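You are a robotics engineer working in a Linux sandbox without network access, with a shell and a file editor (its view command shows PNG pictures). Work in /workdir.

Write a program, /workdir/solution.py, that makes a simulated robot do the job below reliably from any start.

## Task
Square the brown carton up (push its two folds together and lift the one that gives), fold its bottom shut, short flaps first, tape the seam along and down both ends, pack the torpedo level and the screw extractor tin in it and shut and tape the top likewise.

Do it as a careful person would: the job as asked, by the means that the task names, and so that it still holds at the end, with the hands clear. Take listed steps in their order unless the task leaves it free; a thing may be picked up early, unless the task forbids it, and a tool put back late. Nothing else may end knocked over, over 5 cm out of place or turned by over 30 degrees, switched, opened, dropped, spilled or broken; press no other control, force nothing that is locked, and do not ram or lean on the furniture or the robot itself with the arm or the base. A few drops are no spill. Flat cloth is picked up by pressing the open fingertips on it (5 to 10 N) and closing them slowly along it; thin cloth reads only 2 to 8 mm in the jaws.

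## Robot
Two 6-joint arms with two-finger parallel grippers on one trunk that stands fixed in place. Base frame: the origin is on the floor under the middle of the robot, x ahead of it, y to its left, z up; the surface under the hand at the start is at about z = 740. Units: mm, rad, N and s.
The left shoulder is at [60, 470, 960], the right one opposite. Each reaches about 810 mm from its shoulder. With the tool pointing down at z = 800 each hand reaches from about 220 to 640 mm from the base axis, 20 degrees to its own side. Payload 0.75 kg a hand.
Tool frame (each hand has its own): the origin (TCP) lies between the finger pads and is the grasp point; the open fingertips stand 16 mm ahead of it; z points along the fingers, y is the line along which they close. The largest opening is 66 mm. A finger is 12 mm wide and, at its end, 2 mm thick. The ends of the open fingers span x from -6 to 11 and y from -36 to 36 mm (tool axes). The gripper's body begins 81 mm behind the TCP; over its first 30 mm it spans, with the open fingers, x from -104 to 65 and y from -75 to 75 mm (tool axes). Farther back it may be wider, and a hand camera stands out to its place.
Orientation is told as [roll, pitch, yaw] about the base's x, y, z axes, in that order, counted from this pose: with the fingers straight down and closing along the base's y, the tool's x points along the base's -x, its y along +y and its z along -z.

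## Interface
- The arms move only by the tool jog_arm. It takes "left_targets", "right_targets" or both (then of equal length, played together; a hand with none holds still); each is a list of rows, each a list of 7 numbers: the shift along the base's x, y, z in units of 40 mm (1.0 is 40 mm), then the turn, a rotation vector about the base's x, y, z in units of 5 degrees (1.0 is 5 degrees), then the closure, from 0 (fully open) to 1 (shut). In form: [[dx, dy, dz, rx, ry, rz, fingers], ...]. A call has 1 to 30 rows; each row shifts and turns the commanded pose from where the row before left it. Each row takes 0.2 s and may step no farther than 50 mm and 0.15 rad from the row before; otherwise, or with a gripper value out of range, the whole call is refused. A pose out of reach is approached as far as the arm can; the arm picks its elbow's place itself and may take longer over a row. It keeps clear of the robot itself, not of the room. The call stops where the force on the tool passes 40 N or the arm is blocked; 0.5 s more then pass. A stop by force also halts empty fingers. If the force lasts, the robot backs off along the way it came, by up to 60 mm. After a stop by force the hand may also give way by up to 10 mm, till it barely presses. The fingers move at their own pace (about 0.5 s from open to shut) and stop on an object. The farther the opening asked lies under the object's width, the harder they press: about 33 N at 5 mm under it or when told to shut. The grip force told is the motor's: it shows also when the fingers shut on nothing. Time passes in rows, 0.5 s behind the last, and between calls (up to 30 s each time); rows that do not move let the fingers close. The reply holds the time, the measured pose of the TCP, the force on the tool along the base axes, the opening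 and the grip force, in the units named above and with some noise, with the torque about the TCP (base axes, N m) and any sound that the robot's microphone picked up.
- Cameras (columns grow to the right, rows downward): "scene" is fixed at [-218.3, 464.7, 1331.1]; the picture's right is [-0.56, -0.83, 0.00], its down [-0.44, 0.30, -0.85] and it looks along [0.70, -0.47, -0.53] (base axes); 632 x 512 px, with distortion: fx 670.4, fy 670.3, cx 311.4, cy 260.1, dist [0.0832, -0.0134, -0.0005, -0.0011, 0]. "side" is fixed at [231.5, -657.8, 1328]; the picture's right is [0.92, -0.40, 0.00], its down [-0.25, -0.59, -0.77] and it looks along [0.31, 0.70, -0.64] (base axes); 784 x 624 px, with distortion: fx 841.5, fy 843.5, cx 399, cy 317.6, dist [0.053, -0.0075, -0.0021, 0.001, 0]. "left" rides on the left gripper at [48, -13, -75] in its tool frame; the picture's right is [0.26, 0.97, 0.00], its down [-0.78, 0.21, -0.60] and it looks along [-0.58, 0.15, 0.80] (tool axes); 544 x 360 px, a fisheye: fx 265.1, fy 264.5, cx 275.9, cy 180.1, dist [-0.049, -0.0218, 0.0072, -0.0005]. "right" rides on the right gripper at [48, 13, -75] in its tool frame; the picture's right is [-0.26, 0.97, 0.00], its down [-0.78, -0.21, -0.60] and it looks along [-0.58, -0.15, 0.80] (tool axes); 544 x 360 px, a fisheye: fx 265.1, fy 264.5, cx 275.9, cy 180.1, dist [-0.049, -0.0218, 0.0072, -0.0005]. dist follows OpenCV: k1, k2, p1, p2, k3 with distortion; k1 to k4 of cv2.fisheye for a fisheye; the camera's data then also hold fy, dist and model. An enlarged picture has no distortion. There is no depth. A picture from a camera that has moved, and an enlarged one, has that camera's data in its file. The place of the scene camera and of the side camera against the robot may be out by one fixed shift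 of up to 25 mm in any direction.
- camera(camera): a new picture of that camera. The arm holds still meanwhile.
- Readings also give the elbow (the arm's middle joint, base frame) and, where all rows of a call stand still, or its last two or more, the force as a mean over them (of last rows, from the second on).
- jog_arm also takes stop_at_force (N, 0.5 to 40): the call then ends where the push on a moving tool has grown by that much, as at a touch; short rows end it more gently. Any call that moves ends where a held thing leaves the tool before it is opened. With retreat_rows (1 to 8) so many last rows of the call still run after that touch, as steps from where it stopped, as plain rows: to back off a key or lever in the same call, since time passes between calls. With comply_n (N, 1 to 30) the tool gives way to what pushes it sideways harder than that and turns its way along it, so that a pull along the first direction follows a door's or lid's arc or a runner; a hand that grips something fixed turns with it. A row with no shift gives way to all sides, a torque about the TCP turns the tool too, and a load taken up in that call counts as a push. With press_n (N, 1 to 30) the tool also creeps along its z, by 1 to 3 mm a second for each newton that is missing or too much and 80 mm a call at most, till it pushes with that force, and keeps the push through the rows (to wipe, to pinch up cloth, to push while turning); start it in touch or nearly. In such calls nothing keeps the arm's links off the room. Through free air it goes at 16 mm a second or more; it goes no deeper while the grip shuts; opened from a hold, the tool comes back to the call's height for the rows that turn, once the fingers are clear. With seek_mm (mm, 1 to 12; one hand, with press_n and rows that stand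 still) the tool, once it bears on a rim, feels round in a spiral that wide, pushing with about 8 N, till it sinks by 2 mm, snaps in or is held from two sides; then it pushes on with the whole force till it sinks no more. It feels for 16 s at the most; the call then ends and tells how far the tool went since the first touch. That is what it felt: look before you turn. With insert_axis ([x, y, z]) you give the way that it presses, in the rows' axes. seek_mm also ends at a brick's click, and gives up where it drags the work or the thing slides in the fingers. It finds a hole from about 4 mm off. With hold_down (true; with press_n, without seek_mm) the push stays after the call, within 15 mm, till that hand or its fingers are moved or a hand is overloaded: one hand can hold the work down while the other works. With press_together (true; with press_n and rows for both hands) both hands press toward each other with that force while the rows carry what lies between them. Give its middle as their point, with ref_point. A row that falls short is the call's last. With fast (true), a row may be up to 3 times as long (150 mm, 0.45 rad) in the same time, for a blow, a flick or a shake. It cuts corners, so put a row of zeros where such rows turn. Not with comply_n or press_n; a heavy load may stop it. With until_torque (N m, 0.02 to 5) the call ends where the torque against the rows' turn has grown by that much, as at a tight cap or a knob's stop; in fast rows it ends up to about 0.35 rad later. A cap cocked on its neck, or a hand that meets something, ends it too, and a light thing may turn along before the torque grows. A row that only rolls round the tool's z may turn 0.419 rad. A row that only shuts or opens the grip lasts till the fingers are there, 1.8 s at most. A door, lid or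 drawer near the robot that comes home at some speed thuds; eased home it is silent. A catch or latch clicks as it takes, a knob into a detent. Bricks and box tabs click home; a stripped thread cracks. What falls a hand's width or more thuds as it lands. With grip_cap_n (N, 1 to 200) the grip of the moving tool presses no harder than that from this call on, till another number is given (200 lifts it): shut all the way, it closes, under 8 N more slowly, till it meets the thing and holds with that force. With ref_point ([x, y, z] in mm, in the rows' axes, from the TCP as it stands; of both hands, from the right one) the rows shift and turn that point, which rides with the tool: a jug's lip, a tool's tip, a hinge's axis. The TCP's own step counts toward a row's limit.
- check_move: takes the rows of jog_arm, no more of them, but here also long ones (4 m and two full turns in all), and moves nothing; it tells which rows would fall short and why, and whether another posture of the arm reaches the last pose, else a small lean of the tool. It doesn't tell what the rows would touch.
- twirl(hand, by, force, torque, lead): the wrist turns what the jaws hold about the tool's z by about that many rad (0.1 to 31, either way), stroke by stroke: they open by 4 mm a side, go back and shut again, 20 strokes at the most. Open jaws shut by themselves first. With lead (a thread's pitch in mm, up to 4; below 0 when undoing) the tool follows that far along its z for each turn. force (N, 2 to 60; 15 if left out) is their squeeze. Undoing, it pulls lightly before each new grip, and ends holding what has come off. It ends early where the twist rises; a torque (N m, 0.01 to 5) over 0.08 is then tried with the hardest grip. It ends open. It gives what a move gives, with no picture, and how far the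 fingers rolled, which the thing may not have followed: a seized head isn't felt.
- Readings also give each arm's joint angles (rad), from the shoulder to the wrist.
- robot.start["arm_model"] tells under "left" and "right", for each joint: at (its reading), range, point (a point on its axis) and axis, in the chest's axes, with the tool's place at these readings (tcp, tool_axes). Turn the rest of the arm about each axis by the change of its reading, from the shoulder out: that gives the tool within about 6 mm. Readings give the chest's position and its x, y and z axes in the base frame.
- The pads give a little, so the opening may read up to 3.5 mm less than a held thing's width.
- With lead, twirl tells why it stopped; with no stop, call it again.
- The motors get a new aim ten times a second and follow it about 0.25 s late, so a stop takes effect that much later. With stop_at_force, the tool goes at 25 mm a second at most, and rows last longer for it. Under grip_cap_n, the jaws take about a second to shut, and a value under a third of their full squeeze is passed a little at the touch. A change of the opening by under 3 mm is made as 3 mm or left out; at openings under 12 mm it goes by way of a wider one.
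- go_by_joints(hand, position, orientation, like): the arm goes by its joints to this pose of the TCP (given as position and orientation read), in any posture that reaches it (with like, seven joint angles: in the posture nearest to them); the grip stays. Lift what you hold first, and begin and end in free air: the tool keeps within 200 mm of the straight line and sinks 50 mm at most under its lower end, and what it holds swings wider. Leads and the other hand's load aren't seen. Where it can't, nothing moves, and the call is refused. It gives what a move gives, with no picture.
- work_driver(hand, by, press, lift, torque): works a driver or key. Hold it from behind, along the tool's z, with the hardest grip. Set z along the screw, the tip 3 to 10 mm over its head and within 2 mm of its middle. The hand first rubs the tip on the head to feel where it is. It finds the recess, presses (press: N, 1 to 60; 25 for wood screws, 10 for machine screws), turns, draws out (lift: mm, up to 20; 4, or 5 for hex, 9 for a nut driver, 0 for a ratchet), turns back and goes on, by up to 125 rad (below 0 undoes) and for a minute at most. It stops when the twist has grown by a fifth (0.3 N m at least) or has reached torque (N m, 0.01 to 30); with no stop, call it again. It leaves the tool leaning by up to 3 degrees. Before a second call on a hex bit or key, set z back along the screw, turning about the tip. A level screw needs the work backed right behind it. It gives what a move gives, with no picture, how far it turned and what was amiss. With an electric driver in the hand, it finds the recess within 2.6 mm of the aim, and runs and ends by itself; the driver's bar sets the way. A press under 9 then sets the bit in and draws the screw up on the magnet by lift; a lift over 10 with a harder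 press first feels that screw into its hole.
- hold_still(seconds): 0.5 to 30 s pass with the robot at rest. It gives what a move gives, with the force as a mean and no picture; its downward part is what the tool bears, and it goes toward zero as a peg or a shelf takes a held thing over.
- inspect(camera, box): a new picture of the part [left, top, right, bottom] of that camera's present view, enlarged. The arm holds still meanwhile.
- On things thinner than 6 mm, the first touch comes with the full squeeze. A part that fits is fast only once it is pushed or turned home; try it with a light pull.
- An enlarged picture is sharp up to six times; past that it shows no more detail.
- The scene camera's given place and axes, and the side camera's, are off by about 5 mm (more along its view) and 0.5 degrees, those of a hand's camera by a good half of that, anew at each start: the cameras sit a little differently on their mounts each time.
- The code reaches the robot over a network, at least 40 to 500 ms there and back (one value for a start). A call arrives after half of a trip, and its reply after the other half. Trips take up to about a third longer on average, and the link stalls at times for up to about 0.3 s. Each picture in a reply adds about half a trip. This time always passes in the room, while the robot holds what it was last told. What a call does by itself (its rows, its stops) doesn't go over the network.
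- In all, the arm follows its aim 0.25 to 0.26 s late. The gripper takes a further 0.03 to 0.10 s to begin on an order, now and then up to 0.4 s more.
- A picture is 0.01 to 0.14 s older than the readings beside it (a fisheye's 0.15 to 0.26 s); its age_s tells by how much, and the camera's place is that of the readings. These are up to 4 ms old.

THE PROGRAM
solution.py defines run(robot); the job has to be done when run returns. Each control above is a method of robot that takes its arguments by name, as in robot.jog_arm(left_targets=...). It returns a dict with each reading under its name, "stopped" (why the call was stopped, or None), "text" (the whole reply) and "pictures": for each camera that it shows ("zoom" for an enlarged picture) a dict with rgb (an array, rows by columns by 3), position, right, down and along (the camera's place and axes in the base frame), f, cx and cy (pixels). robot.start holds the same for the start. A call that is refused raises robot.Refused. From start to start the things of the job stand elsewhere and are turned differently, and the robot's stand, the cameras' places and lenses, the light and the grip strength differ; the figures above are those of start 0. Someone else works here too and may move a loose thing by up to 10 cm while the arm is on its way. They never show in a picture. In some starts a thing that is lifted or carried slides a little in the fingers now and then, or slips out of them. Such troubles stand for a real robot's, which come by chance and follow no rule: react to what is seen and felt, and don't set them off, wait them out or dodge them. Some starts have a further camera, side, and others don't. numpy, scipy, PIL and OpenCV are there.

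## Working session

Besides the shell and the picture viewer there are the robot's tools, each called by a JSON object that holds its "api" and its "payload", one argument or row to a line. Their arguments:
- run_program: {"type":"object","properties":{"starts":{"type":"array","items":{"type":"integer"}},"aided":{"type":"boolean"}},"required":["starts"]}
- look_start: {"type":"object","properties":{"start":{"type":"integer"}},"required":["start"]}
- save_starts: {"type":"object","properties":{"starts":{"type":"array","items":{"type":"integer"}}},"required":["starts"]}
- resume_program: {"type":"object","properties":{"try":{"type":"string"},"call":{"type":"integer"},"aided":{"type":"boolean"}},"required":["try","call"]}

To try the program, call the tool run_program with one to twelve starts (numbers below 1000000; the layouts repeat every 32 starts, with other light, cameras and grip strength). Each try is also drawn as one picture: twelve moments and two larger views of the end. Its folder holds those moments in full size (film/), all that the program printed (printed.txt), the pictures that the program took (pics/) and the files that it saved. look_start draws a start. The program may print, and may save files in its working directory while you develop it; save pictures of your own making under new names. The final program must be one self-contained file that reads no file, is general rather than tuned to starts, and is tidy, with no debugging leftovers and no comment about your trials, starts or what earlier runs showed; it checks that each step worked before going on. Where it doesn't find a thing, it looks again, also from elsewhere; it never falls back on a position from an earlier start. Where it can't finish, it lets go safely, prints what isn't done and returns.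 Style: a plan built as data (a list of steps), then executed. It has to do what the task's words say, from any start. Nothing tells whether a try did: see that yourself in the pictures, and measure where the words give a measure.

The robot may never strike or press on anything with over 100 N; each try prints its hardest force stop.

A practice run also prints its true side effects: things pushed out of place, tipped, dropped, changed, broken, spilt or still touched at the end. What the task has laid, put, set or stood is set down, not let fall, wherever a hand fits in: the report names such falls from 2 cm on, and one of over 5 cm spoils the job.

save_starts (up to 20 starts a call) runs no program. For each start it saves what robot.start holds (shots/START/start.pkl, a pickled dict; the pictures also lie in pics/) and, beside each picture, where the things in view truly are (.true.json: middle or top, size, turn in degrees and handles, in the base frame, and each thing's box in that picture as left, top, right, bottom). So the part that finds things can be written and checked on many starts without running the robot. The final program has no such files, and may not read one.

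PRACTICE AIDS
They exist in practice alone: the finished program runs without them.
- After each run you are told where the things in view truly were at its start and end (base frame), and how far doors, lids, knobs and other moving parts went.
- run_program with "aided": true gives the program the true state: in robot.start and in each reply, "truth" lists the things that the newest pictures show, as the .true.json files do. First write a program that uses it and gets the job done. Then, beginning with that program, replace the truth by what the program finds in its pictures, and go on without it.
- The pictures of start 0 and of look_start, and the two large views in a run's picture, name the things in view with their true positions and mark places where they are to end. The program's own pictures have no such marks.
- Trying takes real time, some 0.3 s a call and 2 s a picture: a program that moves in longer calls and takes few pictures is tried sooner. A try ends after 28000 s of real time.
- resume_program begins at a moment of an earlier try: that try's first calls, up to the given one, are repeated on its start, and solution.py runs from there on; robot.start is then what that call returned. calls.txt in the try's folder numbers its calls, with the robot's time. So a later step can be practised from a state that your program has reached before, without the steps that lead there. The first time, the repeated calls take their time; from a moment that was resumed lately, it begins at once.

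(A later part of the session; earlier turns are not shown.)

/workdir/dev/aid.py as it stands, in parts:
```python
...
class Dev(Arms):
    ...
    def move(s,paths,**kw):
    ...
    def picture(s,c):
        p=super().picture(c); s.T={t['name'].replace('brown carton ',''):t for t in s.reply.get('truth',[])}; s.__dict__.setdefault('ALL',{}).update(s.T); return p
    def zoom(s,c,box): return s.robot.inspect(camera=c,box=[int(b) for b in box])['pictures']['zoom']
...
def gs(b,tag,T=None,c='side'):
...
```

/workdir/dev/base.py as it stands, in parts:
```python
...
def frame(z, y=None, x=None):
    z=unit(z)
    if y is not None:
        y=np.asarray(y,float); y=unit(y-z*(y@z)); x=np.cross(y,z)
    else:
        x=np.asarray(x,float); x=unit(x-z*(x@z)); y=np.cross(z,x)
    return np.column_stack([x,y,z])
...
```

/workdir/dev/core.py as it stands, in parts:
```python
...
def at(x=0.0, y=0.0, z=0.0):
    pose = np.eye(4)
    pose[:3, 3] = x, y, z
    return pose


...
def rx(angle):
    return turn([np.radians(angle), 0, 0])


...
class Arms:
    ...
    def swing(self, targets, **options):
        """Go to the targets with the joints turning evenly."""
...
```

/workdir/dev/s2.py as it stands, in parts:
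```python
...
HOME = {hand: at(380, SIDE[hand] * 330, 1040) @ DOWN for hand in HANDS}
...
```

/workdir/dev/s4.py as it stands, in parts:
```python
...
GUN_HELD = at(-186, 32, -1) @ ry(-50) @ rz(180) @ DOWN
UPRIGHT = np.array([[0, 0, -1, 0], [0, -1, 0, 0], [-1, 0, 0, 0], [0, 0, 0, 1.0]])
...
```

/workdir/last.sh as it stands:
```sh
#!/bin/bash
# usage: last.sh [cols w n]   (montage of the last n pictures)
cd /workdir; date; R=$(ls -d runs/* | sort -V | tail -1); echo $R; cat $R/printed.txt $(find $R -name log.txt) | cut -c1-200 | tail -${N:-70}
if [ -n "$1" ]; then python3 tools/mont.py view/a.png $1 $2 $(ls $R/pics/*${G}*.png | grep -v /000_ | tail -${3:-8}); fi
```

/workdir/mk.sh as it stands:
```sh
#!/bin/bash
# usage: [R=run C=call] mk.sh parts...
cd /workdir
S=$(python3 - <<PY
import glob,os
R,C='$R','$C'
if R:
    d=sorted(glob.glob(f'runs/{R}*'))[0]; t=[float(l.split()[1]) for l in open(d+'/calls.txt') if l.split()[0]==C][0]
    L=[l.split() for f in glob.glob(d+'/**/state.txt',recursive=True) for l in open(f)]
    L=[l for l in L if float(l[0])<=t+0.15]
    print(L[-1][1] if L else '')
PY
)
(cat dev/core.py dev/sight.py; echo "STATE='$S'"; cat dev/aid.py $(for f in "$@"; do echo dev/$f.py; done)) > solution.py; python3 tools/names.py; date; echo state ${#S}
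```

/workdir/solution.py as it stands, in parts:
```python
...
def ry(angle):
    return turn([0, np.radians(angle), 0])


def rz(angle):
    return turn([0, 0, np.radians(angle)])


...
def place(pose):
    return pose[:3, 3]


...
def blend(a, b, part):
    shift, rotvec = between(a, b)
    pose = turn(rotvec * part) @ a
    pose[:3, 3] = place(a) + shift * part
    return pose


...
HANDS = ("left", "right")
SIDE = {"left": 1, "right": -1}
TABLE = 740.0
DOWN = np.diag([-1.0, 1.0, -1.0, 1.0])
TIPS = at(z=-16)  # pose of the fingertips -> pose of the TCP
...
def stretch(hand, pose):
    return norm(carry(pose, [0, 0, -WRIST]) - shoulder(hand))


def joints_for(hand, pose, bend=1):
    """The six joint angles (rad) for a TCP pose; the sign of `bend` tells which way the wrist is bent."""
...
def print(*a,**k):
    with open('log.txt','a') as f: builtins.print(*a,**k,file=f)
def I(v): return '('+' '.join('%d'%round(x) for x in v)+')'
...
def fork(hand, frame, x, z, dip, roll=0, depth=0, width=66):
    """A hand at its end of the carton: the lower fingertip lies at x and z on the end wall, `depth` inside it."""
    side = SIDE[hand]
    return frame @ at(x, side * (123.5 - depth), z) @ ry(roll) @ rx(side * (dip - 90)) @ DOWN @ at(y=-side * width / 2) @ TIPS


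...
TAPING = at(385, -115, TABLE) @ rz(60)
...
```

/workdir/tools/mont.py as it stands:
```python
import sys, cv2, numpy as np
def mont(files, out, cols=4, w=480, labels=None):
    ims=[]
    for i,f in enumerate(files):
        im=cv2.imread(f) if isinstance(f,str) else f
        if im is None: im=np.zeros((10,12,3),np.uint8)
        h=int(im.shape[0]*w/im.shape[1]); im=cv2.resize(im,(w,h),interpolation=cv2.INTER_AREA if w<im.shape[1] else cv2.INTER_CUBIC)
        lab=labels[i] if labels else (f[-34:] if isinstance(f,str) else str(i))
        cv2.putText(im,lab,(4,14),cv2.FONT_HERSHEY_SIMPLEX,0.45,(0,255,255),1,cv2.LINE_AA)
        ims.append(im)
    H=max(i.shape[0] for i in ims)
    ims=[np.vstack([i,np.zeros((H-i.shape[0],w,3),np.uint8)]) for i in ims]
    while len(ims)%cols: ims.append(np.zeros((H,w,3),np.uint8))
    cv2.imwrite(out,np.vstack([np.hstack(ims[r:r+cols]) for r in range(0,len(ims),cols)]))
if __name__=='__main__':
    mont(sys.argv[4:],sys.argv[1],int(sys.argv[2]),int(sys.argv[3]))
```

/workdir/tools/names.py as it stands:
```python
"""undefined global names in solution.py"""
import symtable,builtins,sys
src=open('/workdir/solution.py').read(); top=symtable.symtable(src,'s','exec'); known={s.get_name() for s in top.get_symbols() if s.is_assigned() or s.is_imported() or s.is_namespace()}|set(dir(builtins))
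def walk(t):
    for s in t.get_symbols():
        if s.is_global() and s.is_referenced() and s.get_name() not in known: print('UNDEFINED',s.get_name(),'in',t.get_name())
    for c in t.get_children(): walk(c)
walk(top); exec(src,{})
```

```bash
cd /workdir && ./last.sh 5 384 30
```

```text
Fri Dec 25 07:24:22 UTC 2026
runs/060_start19
(397 -109 740) 61.604191450741354
   WARN {'right beyond': 15}
before t=259/13 | r (579 -204 1050) e (2 0 1) (0 0 0) F (24 9 0) w 21.8 
     inhand (4 -1 3) (-3 1 0) carton (0 0) 0 true (-1 -155 -65) lean -5 side 1 steer -3 [90.3, 90.3, -0.5, 1.8]
before t=261/18 | r (574 -199 1053) e (0 0 0) (0 0 0) F (16 5 0) w 21.8 
     inhand (3 -1 0) (0 1 -1) carton (0 0) 0 true (3 -151 -62) lean -5 side -0 steer 3 [90.3, 90.3, -0.5, 1.8]
(-135, -62, -5) t=263/26 | r (554 -185 1051) e (-7 7 -3) (-1 0 2) F (18 2 -4) w 22.1 
     inhand (5 8 3) (-2 0 3) carton (0 0) 0 true (0 -134 -67) lean -2 side -1 steer -1 [90.3, 90.3, -0.5, 1.8]
   TEXT ['heard: rip, rip']
(-135, -5, -5) t=266/32 | r (550 -177 1127) e (-12 15 16) (1 -1 2) F (-20 -10 -15) w 22.1 
     inhand (5 10 1) (0 0 3) carton (0 0) 0 true (12 -129 9) lean -2 side 1 steer 1 [90.3, 90.3, -0.5, 1.8]
(-122, 14, -5) t=268/38 | r (545 -173 1128) e (-5 13 -1) (0 1 1) F (26 9 8) w 21.8 
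     inhand (4 2 4) (-2 0 1) carton (0 1) 0 true (6 -111 13) lean -6 side -1 steer -1 [90.3, 90.3, -0.5, 1.8]
   TEXT ['heard: rip']
(-90, 12, -5) t=271/43 | r (520 -166 1125) e (-2 5 -2) (0 1 0) F (17 7 15) w 21.8 
     inhand (4 -3 3) (-2 0 -1) carton (0 1) 0 true (2 -81 12) lean -7 side -1 steer 1 [90.3, 90.3, -0.6, 1.8]
   TEXT ['heard: rip, rip']
(-40, 12, -5) t=273/48 | r (475 -143 1125) e (-3 4 -2) (0 2 0) F (15 7 13) w 21.8 
     inhand (4 -2 0) (0 1 -1) carton (0 1) 0 true (2 -31 11) lean -7 side -1 steer 3 [90.3, 90.3, -0.6, 1.8]
   TEXT ['heard: rip']
(5, 12, -10) t=275/54 | r (449 -130 1121) e (-3 4 -1) (-1 1 0) F (12 7 7) w 21.8 
     inhand (3 -3 0) (0 1 -1) carton (0 1) 0 true (2 11 12) lean -11 side -1 steer 3 [90.3, 90.3, -0.6, 1.8]
shifted t=283/68 | l (402 7 993) e (0 2 4) (1 3 0) F (-16 13 -2) w 66.1 | r (447 -129 1121) e (-5 4 -2) (-1 1 0) F (7 4 6) w 21.8 
   carton (345 -186 876) yaw -29.0 tilt 90 wall 87.7 bottom LRFB 90 90 90 90 top LRFB 0 0 0 1 gun (447 -141 1070) 157.0 89
pressing t=286/75 | l (398 -27 947) e (0 -3 8) (-1 0 0) F (-8 5 22) w 66.1 | r (447 -129 1121) e (-5 4 -2) (-1 1 0) F (5 4 4) w 21.8 
   carton (345 -186 876) yaw -29.0 tilt 90 wall 87.7 bottom LRFB 90 90 90 90 top LRFB 0 0 0 1 gun (447 -141 1070) 157.0 88
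   TEXT ['heard: rip, rip']
(60, 12, 0) t=290/81 | r (371 -88 1130) e (-4 4 -1) (-1 1 1) F (10 9 12) w 21.8 
     inhand (3 -4 1) (0 1 -1) carton (-2 2) -1 true (0 66 12) lean -0 side -1 steer 1 [90.2, 90.3, 0.4, 1.2]
   TEXT ['heard: rip, rip']
(105, 12, 30) t=295/90 | r (239 -17 1118) e (-9 6 -4) (-2 -1 2) F (1 -13 -6) w 21.8 
     inhand (3 -1 4) (-1 0 1) carton (-2 2) -1 true (0 108 11) lean 33 side -1 steer -1 [90.2, 90.3, 0.4, 1.2]
(118, 12, 55) t=298/96 | r (169 19 1072) e (-5 2 -5) (-3 0 2) F (4 -16 -6) w 21.8 
     inhand (2 -1 1) (0 1 1) carton (-2 2) -1 true (3 120 12) lean 58 side 0 steer -2 [90.2, 90.3, 0.4, 1.2]
(135, -12, 60) t=302/102 | r (155 28 1054) e (5 -2 14) (-3 -3 2) F (-4 4 5) w 21.8 
     inhand (1 -5 2) (0 1 0) carton (-2 2) -1 true (5 125 9) lean 64 side 1 steer -2 [90.2, 90.3, 0.4, 1.2]
(135, -25, 60) t=304/106 | r (166 24 1043) e (16 -6 16) (-4 -4 1) F (-1 4 8) w 22.1 
     inhand (2 2 4) (-1 0 2) carton (-2 2) -1 true (2 105 11) lean 68 side 0 steer -1 [90.2, 90.3, 0.4, 1.2]
   TEXT ['heard: rip']
(135, -62, 60) t=306/109 | r (168 23 1019) e (18 -7 28) (-6 -6 2) F (-2 6 13) w 24.1 
     inhand (3 20 10) (-5 -1 8) carton (-4 1) -1 true (-1 91 11) lean 77 side -5 steer -2 [90.2, 90.3, 1.5, 0.1]
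   TEXT ['heard: rip']
(135, -62, 40) t=309/117 | r (206 2 1073) e (11 -4 39) (-2 -7 3) F (-4 10 11) w 24.6 
     inhand (4 27 16) (-8 -2 9) carton (-1 2) -1 true (-2 82 12) lean 57 side -5 steer -4 [90.2, 90.3, 0.3, 1.3]
(138, -62, 25) t=311/121 | r (245 -22 1104) e (12 -7 51) (0 -8 3) F (-2 7 18) w 24.6 
     inhand (5 27 14) (-8 -2 9) carton (1 1) -1 true (0 76 11) lean 42 side -2 steer -6 [90.2, 90.3, -1.5, 3.1]
(150, -62, 20) t=313/125 | r (246 -23 1109) e (9 -6 52) (0 -9 4) F (0 -4 12) w 25.5 
     inhand (4 31 18) (-11 -3 10) carton (1 1) -1 true (-2 83 11) lean 39 side -4 steer -10 [90.2, 90.3, -1.6, 3.1]
   TEXT ['heard: rip']
(170, -70, 20) t=314/131 | r (228 -10 1104) e (9 -2 55) (-1 -10 6) F (4 -12 16) w 27.2 
     inhand (3 40 26) (-15 -5 12) carton (1 1) -1 true (-4 94 12) lean 42 side -9 steer -13 [90.2, 90.3, -1.5, 3.0]
   TEXT ['heard: rip']
(175, 40, 20) t=317/138 | r (212 0 1174) e (-3 5 15) (0 -2 1) F (-1 -15 -15) w 21.8 
     inhand (3 -5 12) (-1 -1 -1) carton (-1 1) -1 true (-3 178 55) lean 21 side 0 steer 1 [90.3, 90.3, -0.4, 1.9]
```

View /workdir/view/a.png

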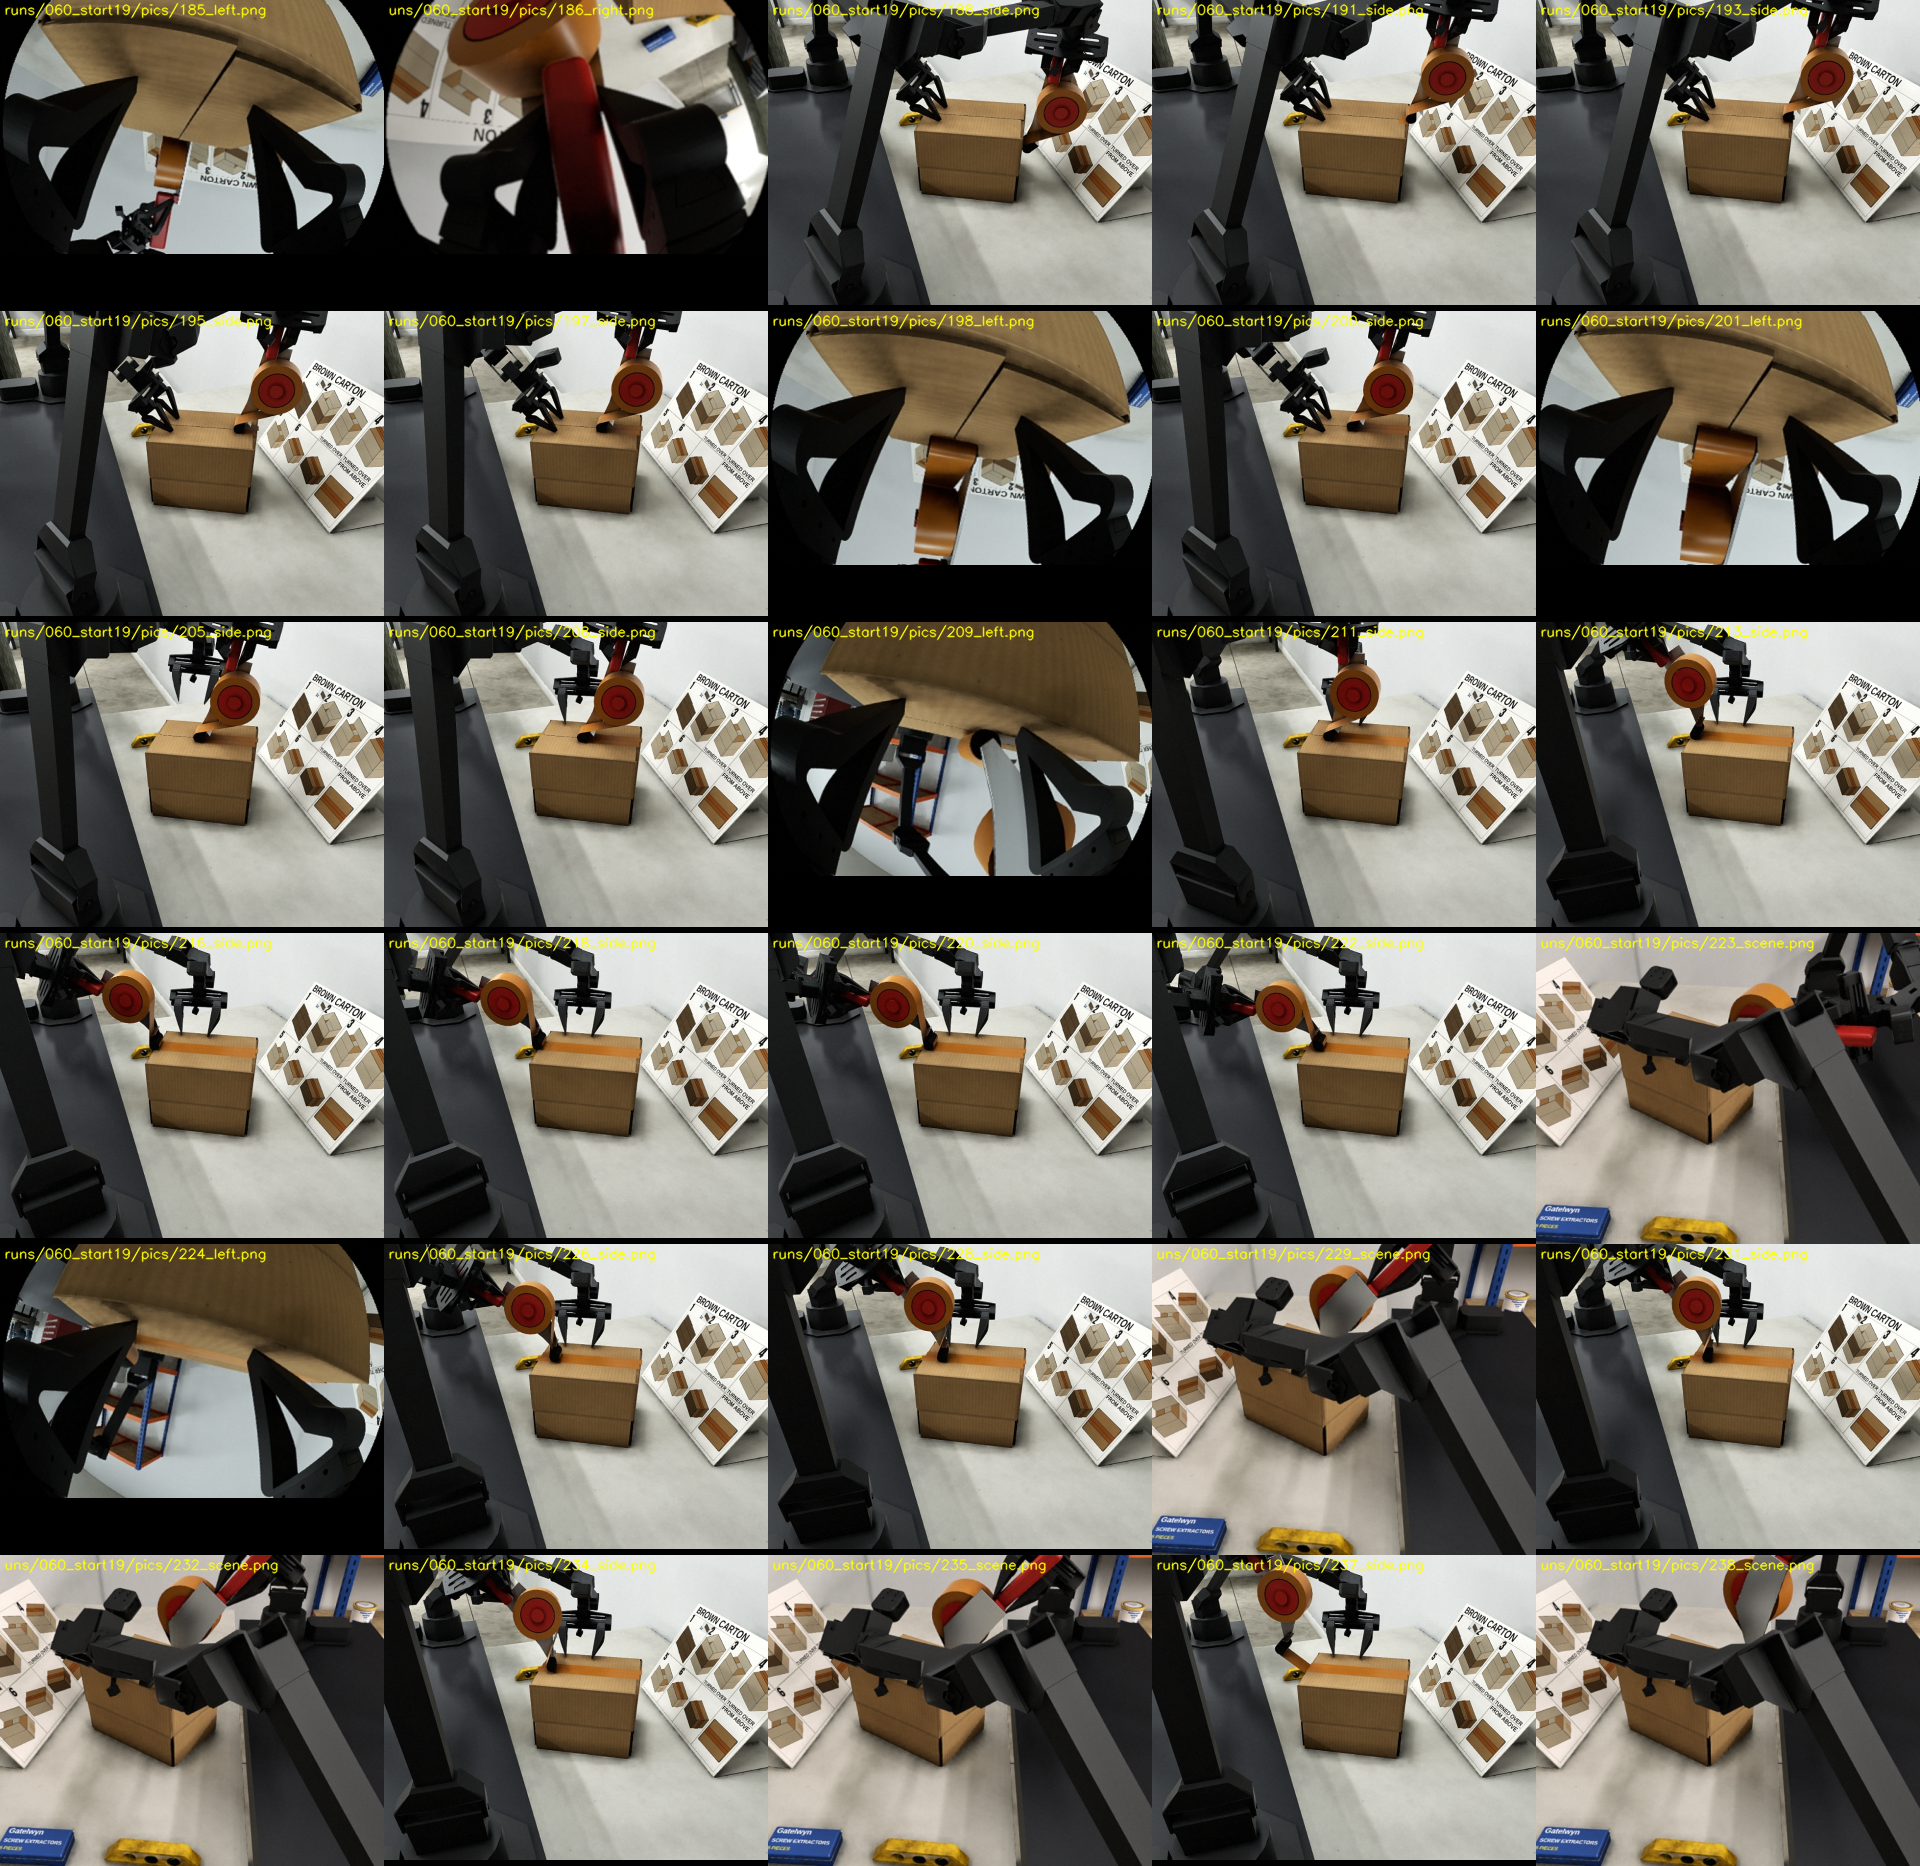

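```bash
cd /workdir && awk '$2>294 && $2<300' runs/060_start19/calls.txt; cat > dev/e1.py <<'E'
def main(b):
    hand="right"; height=183
    top=b.carton@at(z=height+6)
    K=[at(-3,1,0)@GUN_HELD]
    def gun(y,z,lean): return top@at(0,y,z)@rx(-lean)@UPRIGHT@K[0]
    def roll(stops,fy=0,fz=0,step=8):
        b.move({hand:[gun(*s) for s in stops]},step=step,touch=[hand],push={hand:top[:3,:3]@[0,fy,fz]}); return gs(b,str(stops[-1]),top)
    roll([(118,12,55)],3,-10)
    roll([(132,12,55),(142,8,55)],2,-6,step=5)
    roll([(143,-4,55),(140,-16,55)],0,-3,step=5)
    roll([(135,-18,55)]*3,-10,-2,step=5)
    roll([(135,-62,55)],-10,-3); b.picture('scene')
    roll([(135,-62,42)],-6)
    roll([(136,-62,32)],-6)
    roll([(138,-62,22)],-6); b.picture('scene')
    roll([(150,-62,18)],0); b.picture('scene')
    roll([(150,-80,18)],0); b.picture('scene')
    roll([(175,-70,20)],0); b.picture('scene')
    roll([(175,40,20)],step=15); b.picture('scene')
    b.move({"left":at(z=80)@b.aim['left']}); b.swing({"left":HOME["left"]}); b.picture('scene'); b.zoom('scene',[250,150,450,330])
E
```

```text
173 294.9 s jog_arm
174 295.1 s camera
175 298.3 s jog_arm
176 298.4 s camera
```

```bash
cd /workdir && R=060 C=175 ./mk.sh s1 s2 s3 s4 e1
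```

```text
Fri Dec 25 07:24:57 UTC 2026
state 3192
```

{"api": "resume_program", "payload": {
  "try": "060_start19",
  "call": 175,
  "aided": true
}}

```text
start 19: the program ran to its end; ended at 329 s after 34 calls; force stops 0; side effects: pa gun is still touched; picture: runs/061_start19/film.png
truly, at the start (base frame, mm): brown carton middle [356.0, -142.0, 742.0], turned -91.0 degrees; torpedo level middle [343.0, 150.0, 759.0], turned -143.0 degrees; brown carton inside top [311.0, -141.0, 828.0], turned -91.0 degrees; screw extractor tin middle [520.0, 143.0, 755.0], turned -100.0 degrees; brown carton left wall middle [357.0, -106.0, 749.0], turned to 2.0 degrees (shut 90.0, open 0.0); brown carton left bottom flap middle [267.0, -105.0, 749.0], turned to 0.0 degrees (shut 90.0, open 0.0); brown carton front bottom flap middle [262.0, -140.0, 742.0], turned to 0.0 degrees (shut 90.0, open 0.0); brown carton left top flap middle [447.0, -108.0, 749.0], turned to 0.0 degrees (shut 90.0, open 0.0); brown carton front top flap middle [450.0, -143.0, 742.0], turned to 0.0 degrees (shut 90.0, open 0.0); brown carton back wall middle [353.0, -311.0, 752.0], turned to 178.0 degrees (shut 90.0, open 0.0); brown carton back bottom flap middle [259.0, -310.0, 752.0], turned to 0.0 degrees (shut 90.0, open 0.0); brown carton back top flap middle [447.0, -313.0, 752.0], turned to 0.0 degrees (shut 90.0, open 0.0); brown carton right wall middle [352.0, -347.0, 745.0], turned to 2.0 degrees (shut 90.0, open 0.0); brown carton right bottom flap middle [263.0, -345.0, 745.0], turned to -0.0 degrees (shut 90.0, open 0.0); brown carton right top flap middle [442.0, -348.0, 745.0], turned to -0.0 degrees (shut 90.0, open 0.0)
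truly, at the end (base frame, mm): brown carton middle [345.0, -187.0, 876.0], turned -29.0 degrees; torpedo level middle [338.0, 239.0, 759.0], turned 178.0 degrees; brown carton inside top [387.0, -111.0, 921.0], turned -29.0 degrees; screw extractor tin middle [532.0, 236.0, 755.0], turned -180.0 degrees; red tape gun middle [230.0, -24.0, 1133.0], turned -28.0 degrees; brown carton left bottom flap middle [320.0, -76.0, 923.0], turned to 90.0 degrees (shut 90.0, open 0.0); brown carton left wall middle [283.0, -53.0, 876.0], turned to 87.8 degrees (shut 90.0, open 0.0); brown carton front bottom flap middle [366.0, -149.0, 927.0], turned to 90.2 degrees (shut 90.0, open 0.0); brown carton back bottom flap middle [414.0, -76.0, 927.0], turned to 90.3 degrees (shut 90.0, open 0.0); brown carton back wall middle [435.0, -38.0, 876.0], turned to 92.2 degrees (shut 90.0, open 0.0); brown carton right bottom flap middle [459.0, -150.0, 923.0], turned to 90.0 degrees (shut 90.0, open 0.0); brown carton left top flap middle [283.0, -53.0, 787.0], turned to -0.0 degrees (shut 90.0, open 0.0); brown carton right wall middle [496.0, -172.0, 876.0], turned to 87.8 degrees (shut 90.0, open 0.0)
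truly, parts that move: brown carton left wall turns from 90 (shut) to 0 (open) degrees: 2 at the start, 2 to 87.8 on the way, 87.8 at the end; brown carton left bottom flap turns from 90 (shut) to 0 (open) degrees: 0 at the start, 0 to 90.2 on the way, 90 at the end; brown carton front bottom flap turns from 90 (shut) to 0 (open) degrees: 0 at the start, 0 to 90.3 on the way, 90.2 at the end; brown carton left top flap turns from 90 (shut) to 0 (open) degrees: 0 at the start, 0 to 0 on the way, -0 at the end; brown carton front top flap turns from 90 (shut) to 0 (open) degrees: 0 at the start, -0.7 to 0.7 on the way, 0.7 at the end; brown carton back wall turns from 90 (shut) to 0 (open) degrees: 178 at the start, 92.2 to 178 on the way, 92.2 at the end; brown carton back bottom flap turns from 90 (shut) to 0 (open) degrees: 0 at the start, 0 to 90.3 on the way, 90.3 at the end; brown carton back top flap turns from 90 (shut) to 0 (open) degrees: 0 at the start, 0 to 2.3 on the way, 0.9 at the end
```

```bash
cd /workdir && ./last.sh 5 384 20
```

```text
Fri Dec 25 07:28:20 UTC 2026
runs/061_start19
(118, 12, 55) t=299/2 | r (167 19 1071) e (-8 6 -6) (-3 -1 2) F (-3 18 -1) w 21.8 
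     inhand (2 -3 4) (0 0 1) carton (-2 2) -1 true (0 123 11) lean 58 side -2 steer -4 [90.2, 90.3, 0.4, 1.2]
(142, 8, 55) t=301/10 | r (145 28 1074) e (-8 4 1) (-2 -1 3) F (5 -16 -8) w 21.8 
     inhand (2 -2 2) (0 1 1) carton (-2 2) -1 true (2 148 12) lean 57 side -1 steer -5 [90.2, 90.3, 0.4, 1.2]
(140, -16, 55) t=303/17 | r (152 23 1055) e (-3 -1 7) (-2 -1 2) F (-2 3 2) w 21.8 
     inhand (2 -3 2) (-1 1 1) carton (-2 2) -1 true (-1 138 -6) lean 57 side -1 steer -4 [90.2, 90.3, 0.4, 1.2]
   TEXT ['heard: rip']
(135, -18, 55) t=305/22 | r (164 19 1049) e (4 -2 3) (-1 -1 1) F (-9 21 -3) w 22.4 
     inhand (-1 -17 2) (0 1 -4) carton (-2 2) -1 true (-1 136 -22) lean 53 side -0 steer -2 [90.2, 90.3, 0.4, 1.2]
   TEXT ['heard: rip']
(135, -62, 55) t=307/29 | r (165 14 1010) e (5 -7 7) (-1 -1 0) F (-7 5 2) w 22.7 
     inhand (-1 -21 3) (0 1 -6) carton (-2 1) -1 true (-7 137 -67) lean 51 side 0 steer -2 [90.2, 90.3, 0.4, 1.1]
   TEXT ['heard: snap']
(135, -62, 42) t=310/36 | r (194 2 1038) e (5 -3 8) (-1 -2 0) F (-4 18 -5) w 22.7 
     inhand (-2 -22 3) (0 1 -6) carton (-2 1) -1 true (-2 139 -61) lean 39 side 1 steer -1 [90.2, 90.3, 0.4, 1.1]
(136, -62, 32) t=312/42 | r (217 -10 1058) e (2 -2 13) (0 -2 0) F (-5 18 0) w 22.7 
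     inhand (-1 -22 5) (1 -1 -6) carton (-2 1) -1 true (-3 145 -54) lean 29 side 1 steer 1 [90.2, 90.3, 0.4, 1.1]
(138, -62, 22) t=313/47 | r (240 -24 1072) e (-1 -1 18) (1 -2 0) F (-5 17 3) w 22.7 
     inhand (-1 -21 8) (1 -1 -6) carton (-2 1) -1 true (-4 152 -48) lean 18 side 1 steer 1 [90.2, 90.3, 0.4, 1.2]
(150, -62, 18) t=315/52 | r (239 -23 1069) e (-3 1 12) (0 -2 0) F (-2 0 -9) w 22.4 
     inhand (2 -16 7) (1 -1 -4) carton (-2 1) -1 true (-6 160 -53) lean 16 side -0 steer 0 [90.2, 90.3, 0.4, 1.2]
(150, -80, 18) t=317/59 | r (231 -18 1059) e (-11 6 20) (2 -1 1) F (-4 14 11) w 22.4 
     inhand (2 -13 12) (2 -3 -3) carton (-2 1) -1 true (-6 172 -63) lean 15 side -0 steer 1 [90.2, 90.3, 0.4, 1.2]
(175, -70, 20) t=319/66 | r (211 -9 1061) e (-3 0 13) (0 -2 1) F (0 -15 -9) w 22.1 
     inhand (3 -11 11) (-1 -1 -2) carton (-3 1) -1 true (-9 180 -59) lean 19 side -1 steer -2 [90.2, 90.3, 0.7, 0.9]
(175, 40, 20) t=322/72 | r (211 -4 1172) e (-3 4 14) (0 -2 1) F (0 -16 -15) w 22.1 
     inhand (2 -12 8) (0 -1 -3) carton (-3 1) -1 true (-1 183 52) lean 19 side 0 steer -2 [90.2, 90.3, 0.7, 0.9]
```

View /workdir/view/a.png

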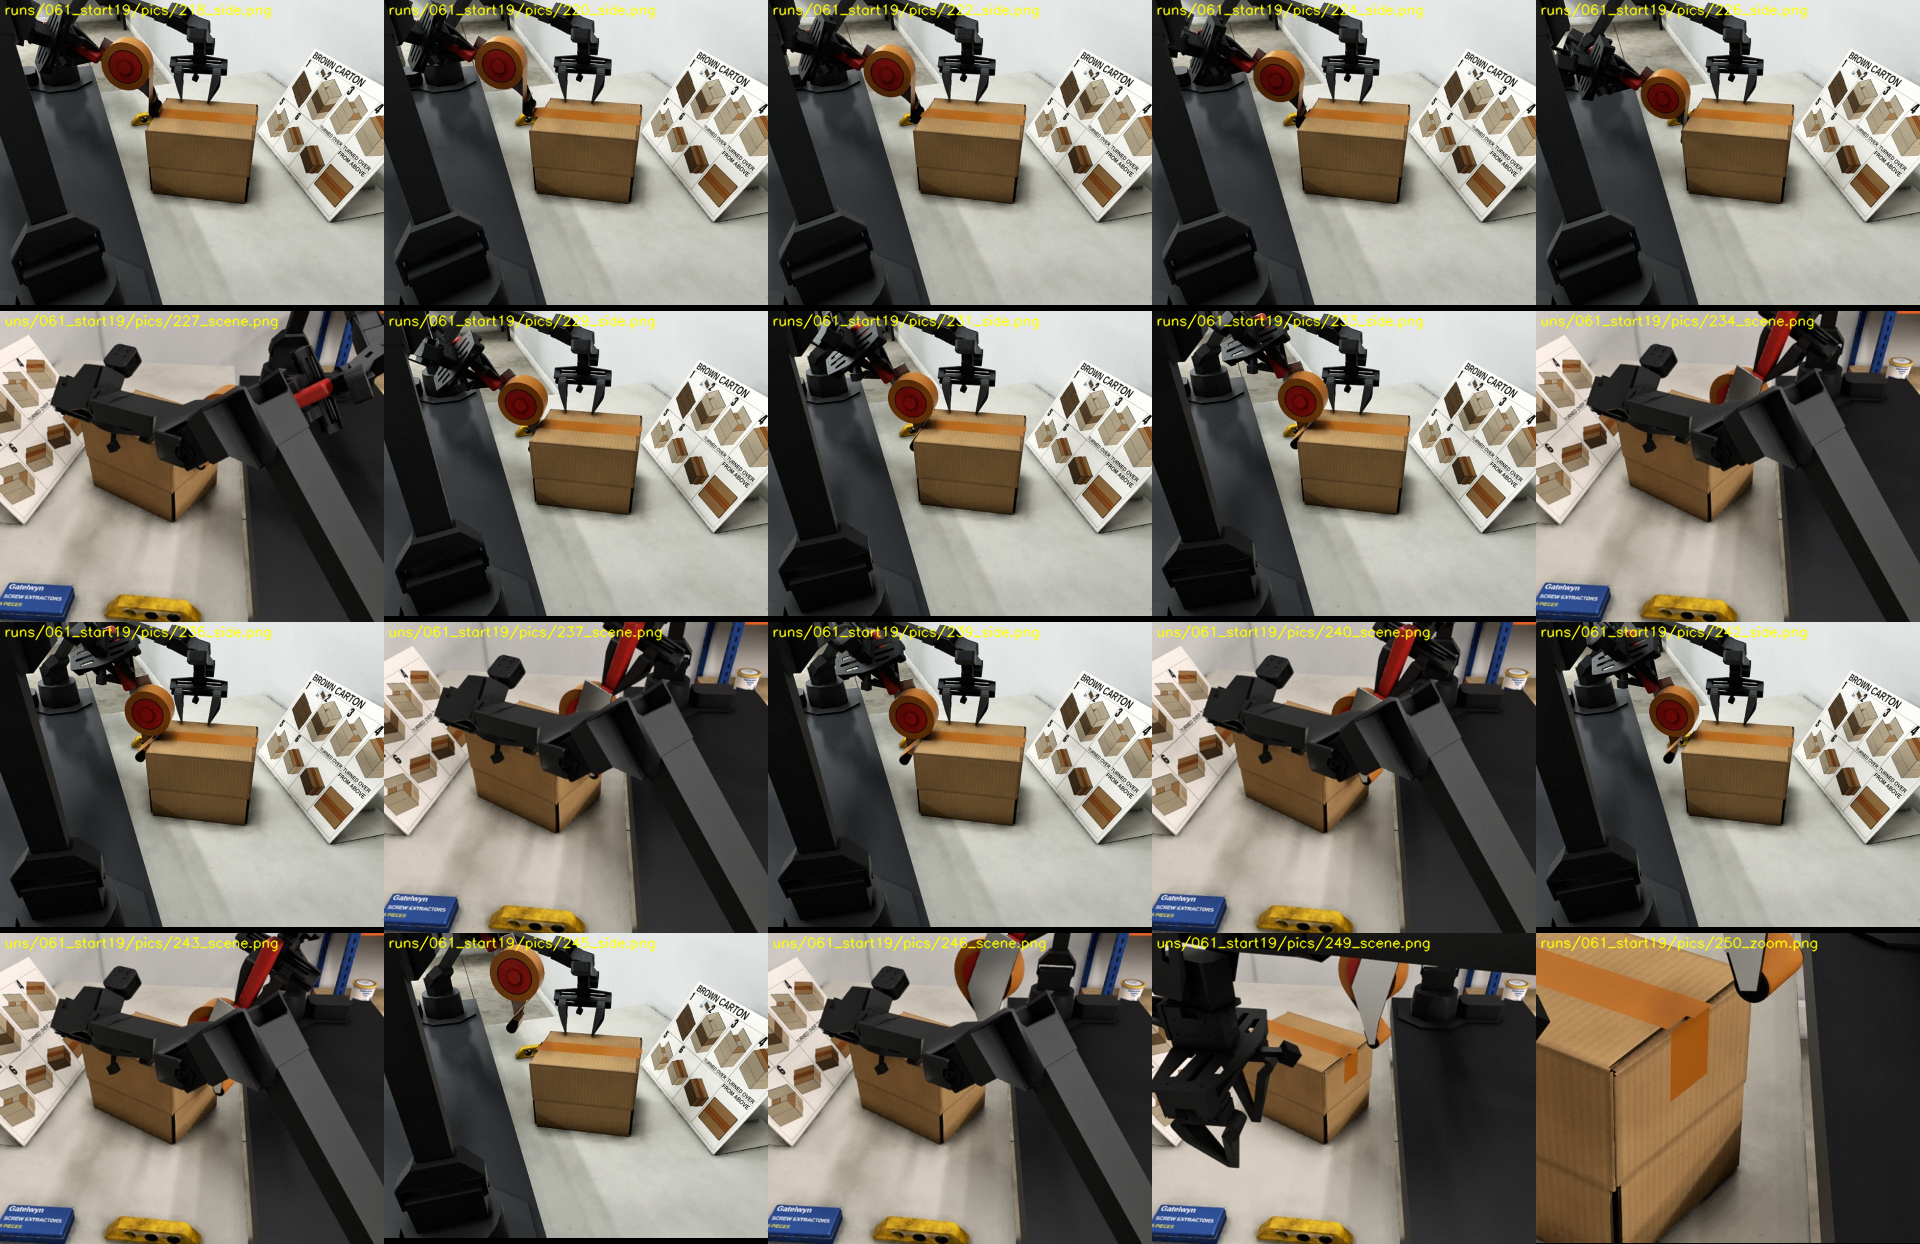

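View /workdir/runs/061_start19/pics/250_zoom.png

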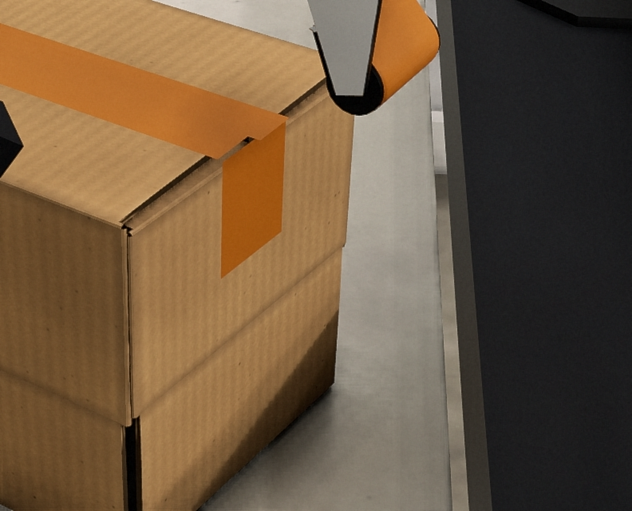

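```bash
cd /workdir && cat > /tmp/k3.py <<'E'
exec(open('/workdir/solution.py').read())
import builtins
def pads(hand,frame,dip,depth=2):
    side=SIDE[hand]
    return frame@at(0,side*(123.5-depth),0)@rx(side*(dip-90))@rz(90*side)@DOWN@TIPS
def pr(tag,P):
    o=tag
    for h in HANDS:
        for bend in (1,):
            q=joints_for(h,P[h],bend); o+=' | %d %s'%(stretch(h,P[h]),I(np.degrees(q)))
    builtins.print(o)
W=at(385,0,TABLE)
for part,dip in ((0,70),(.25,70),(.5,60),(.75,45),(1,30),(1,15)):
    F=blend(TAPING,W,part)@at(z=109); pr(f'{part} {dip}',{h:pads(h,F,dip) for h in HANDS})
for r,dip in ((0,15),(30,10),(60,5),(90,0),(120,-7),(150,-14),(180,-20)):
    F=W@at(z=165)@ry(-r); pr(f'roll {r} {dip}',{h:pads(h,F,dip) for h in HANDS})
F=W@at(z=80)@ry(-180); pr('down',{h:pads(h,F,-20) for h in HANDS})
builtins.print('other way')
for part,dip in ((0,70),(.25,70),(.5,60),(.75,45),(1,30),(1,15)):
    F=blend(TAPING,W,part)@at(z=109); pr(f'{part} {dip}',{h:pads(h,F,dip)@rz(180) for h in HANDS})
for r,dip in ((0,15),(30,10),(60,5),(90,0),(120,-7),(150,-14),(180,-25)):
    F=W@at(z=165)@ry(r); pr(f'roll {r} {dip}',{h:pads(h,F,dip)@rz(180) for h in HANDS})
F=W@at(z=80)@ry(180); pr('down',{h:pads(h,F,-25)@rz(180) for h in HANDS})
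E
python3 /tmp/k3.py
```

```text
0 70 | 519 (72 38 73 -16 55 -130) | 564 (28 48 54 17 89 56)
0.25 70 | 467 (66 28 90 -10 43 -153) | 532 (28 41 68 20 78 68)
0.5 60 | 397 (57 19 109 4 21 174) | 494 (26 35 82 32 69 73)
0.75 45 | 347 (43 18 121 88 22 68) | 435 (24 30 99 56 58 65)
1 30 | 363 (26 27 118 92 51 42) | 363 (26 27 118 92 51 42)
1 15 | 358 (23 35 119 104 66 27) | 358 (23 35 119 104 66 27)
roll 0 15 | 353 (23 25 120 100 64 36) | 353 (23 25 120 100 64 36)
roll 30 10 | 335 (24 27 124 112 69 -3) | 335 (24 27 124 112 69 -3)
roll 60 5 | 339 (23 31 123 114 76 -37) | 339 (23 31 123 114 76 -37)
roll 90 0 | 355 (22 34 120 110 80 -65) | 355 (22 34 120 110 80 -65)
roll 120 -7 | 375 (21 34 115 101 79 -89) | 375 (21 34 115 101 79 -89)
roll 150 -14 | 377 (22 29 114 94 72 -112) | 377 (22 29 114 94 72 -112)
roll 180 -20 | 356 (24 23 119 96 60 -139) | 356 (24 23 119 96 60 -139)
down | 362 (24 37 118 103 62 -154) | 362 (24 37 118 103 62 -154)
other way
0 70 | 519 (72 38 73 -16 55 50) | 564 (28 48 54 17 89 -124)
0.25 70 | 467 (66 28 90 -10 43 27) | 532 (28 41 68 20 78 -112)
0.5 60 | 397 (57 19 109 4 21 -6) | 494 (26 35 82 32 69 -107)
0.75 45 | 347 (43 18 121 88 22 -112) | 435 (24 30 99 56 58 -115)
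1 30 | 363 (26 27 118 92 51 -138) | 363 (26 27 118 92 51 -138)
1 15 | 358 (23 35 119 104 66 -153) | 358 (23 35 119 104 66 -153)
roll 0 15 | 353 (23 25 120 100 64 -144) | 353 (23 25 120 100 64 -144)
roll 30 10 | 370 (22 31 116 99 74 -116) | 370 (22 31 116 99 74 -116)
roll 60 5 | 369 (21 34 116 104 79 -91) | 369 (21 34 116 104 79 -91)
roll 90 0 | 355 (22 34 120 110 80 -65) | 355 (22 34 120 110 80 -65)
roll 120 -7 | 333 (24 30 125 116 74 -38) | 333 (24 30 125 116 74 -38)
roll 150 -14 | 329 (25 24 125 112 64 -2) | 329 (25 24 125 112 64 -2)
roll 180 -25 | 361 (25 20 118 91 55 47) | 361 (25 20 118 91 55 47)
down | 362 (25 34 118 100 56 31) | 362 (25 34 118 100 56 31)
```

```bash
cd /workdir && cat > /tmp/k4.py <<'E'
exec(open('/workdir/solution.py').read())
import builtins
for W in (at(385,0,TABLE),at(400,-20,TABLE),at(395,-5,TABLE)):
  for H in (183,100):
    for dip in (60,66,72):
        o=f'{I(place(W))} {H} {dip}'
        for h in HANDS:
            Q=np.degrees([joints_for(h,fork(h,blend(TAPING,W,p)@at(z=H),0,-14,dip,0,2)) for p in np.linspace(0,1,25)])
            S=[stretch(h,fork(h,blend(TAPING,W,p)@at(z=H),0,-14,dip,0,2)) for p in np.linspace(0,1,25)]
            o+=' | max %d minq4 %d step %d q5 %d..%d'%(max(S),Q[:,4].min(),np.abs(np.diff(Q,axis=0)).max(),Q[:,5].min(),Q[:,5].max())
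        builtins.print(o)
E
python3 /tmp/k4.py
```

```text
(385 0 740) 183 60 | max 529 minq4 36 step 6 q5 23..142 | max 580 minq4 50 step 3 q5 -30..23
(385 0 740) 183 66 | max 547 minq4 45 step 5 q5 31..136 | max 571 minq4 55 step 3 q5 -30..31
(385 0 740) 183 72 | max 565 minq4 54 step 4 q5 37..131 | max 561 minq4 60 step 3 q5 -29..37
(385 0 740) 100 60 | max 512 minq4 23 step 8 q5 13..149 | max 564 minq4 39 step 3 q5 -35..13
(385 0 740) 100 66 | max 529 minq4 32 step 5 q5 24..141 | max 553 minq4 42 step 3 q5 -34..24
(385 0 740) 100 72 | max 546 minq4 41 step 4 q5 33..134 | max 543 minq4 47 step 3 q5 -32..33
(400 -20 740) 183 60 | max 529 minq4 38 step 6 q5 26..142 | max 580 minq4 52 step 3 q5 -30..20
(400 -20 740) 183 66 | max 547 minq4 47 step 4 q5 33..136 | max 571 minq4 56 step 3 q5 -30..28
(400 -20 740) 183 72 | max 565 minq4 56 step 4 q5 39..131 | max 561 minq4 60 step 3 q5 -29..34
(400 -20 740) 100 60 | max 512 minq4 24 step 7 q5 16..149 | max 564 minq4 41 step 2 q5 -35..10
(400 -20 740) 100 66 | max 529 minq4 34 step 5 q5 26..141 | max 553 minq4 44 step 3 q5 -34..20
(400 -20 740) 100 72 | max 546 minq4 43 step 4 q5 35..134 | max 543 minq4 48 step 3 q5 -32..29
(395 -5 740) 183 60 | max 529 minq4 37 step 6 q5 24..142 | max 580 minq4 51 step 3 q5 -30..22
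(395 -5 740) 183 66 | max 547 minq4 46 step 5 q5 31..136 | max 571 minq4 55 step 3 q5 -30..30
(395 -5 740) 183 72 | max 565 minq4 55 step 4 q5 37..131 | max 561 minq4 60 step 3 q5 -29..36
(395 -5 740) 100 60 | max 512 minq4 23 step 8 q5 14..149 | max 564 minq4 40 step 3 q5 -35..12
(395 -5 740) 100 66 | max 529 minq4 33 step 5 q5 24..141 | max 553 minq4 43 step 3 q5 -34..23
(395 -5 740) 100 72 | max 546 minq4 42 step 4 q5 33..134 | max 543 minq4 48 step 3 q5 -32..32
```

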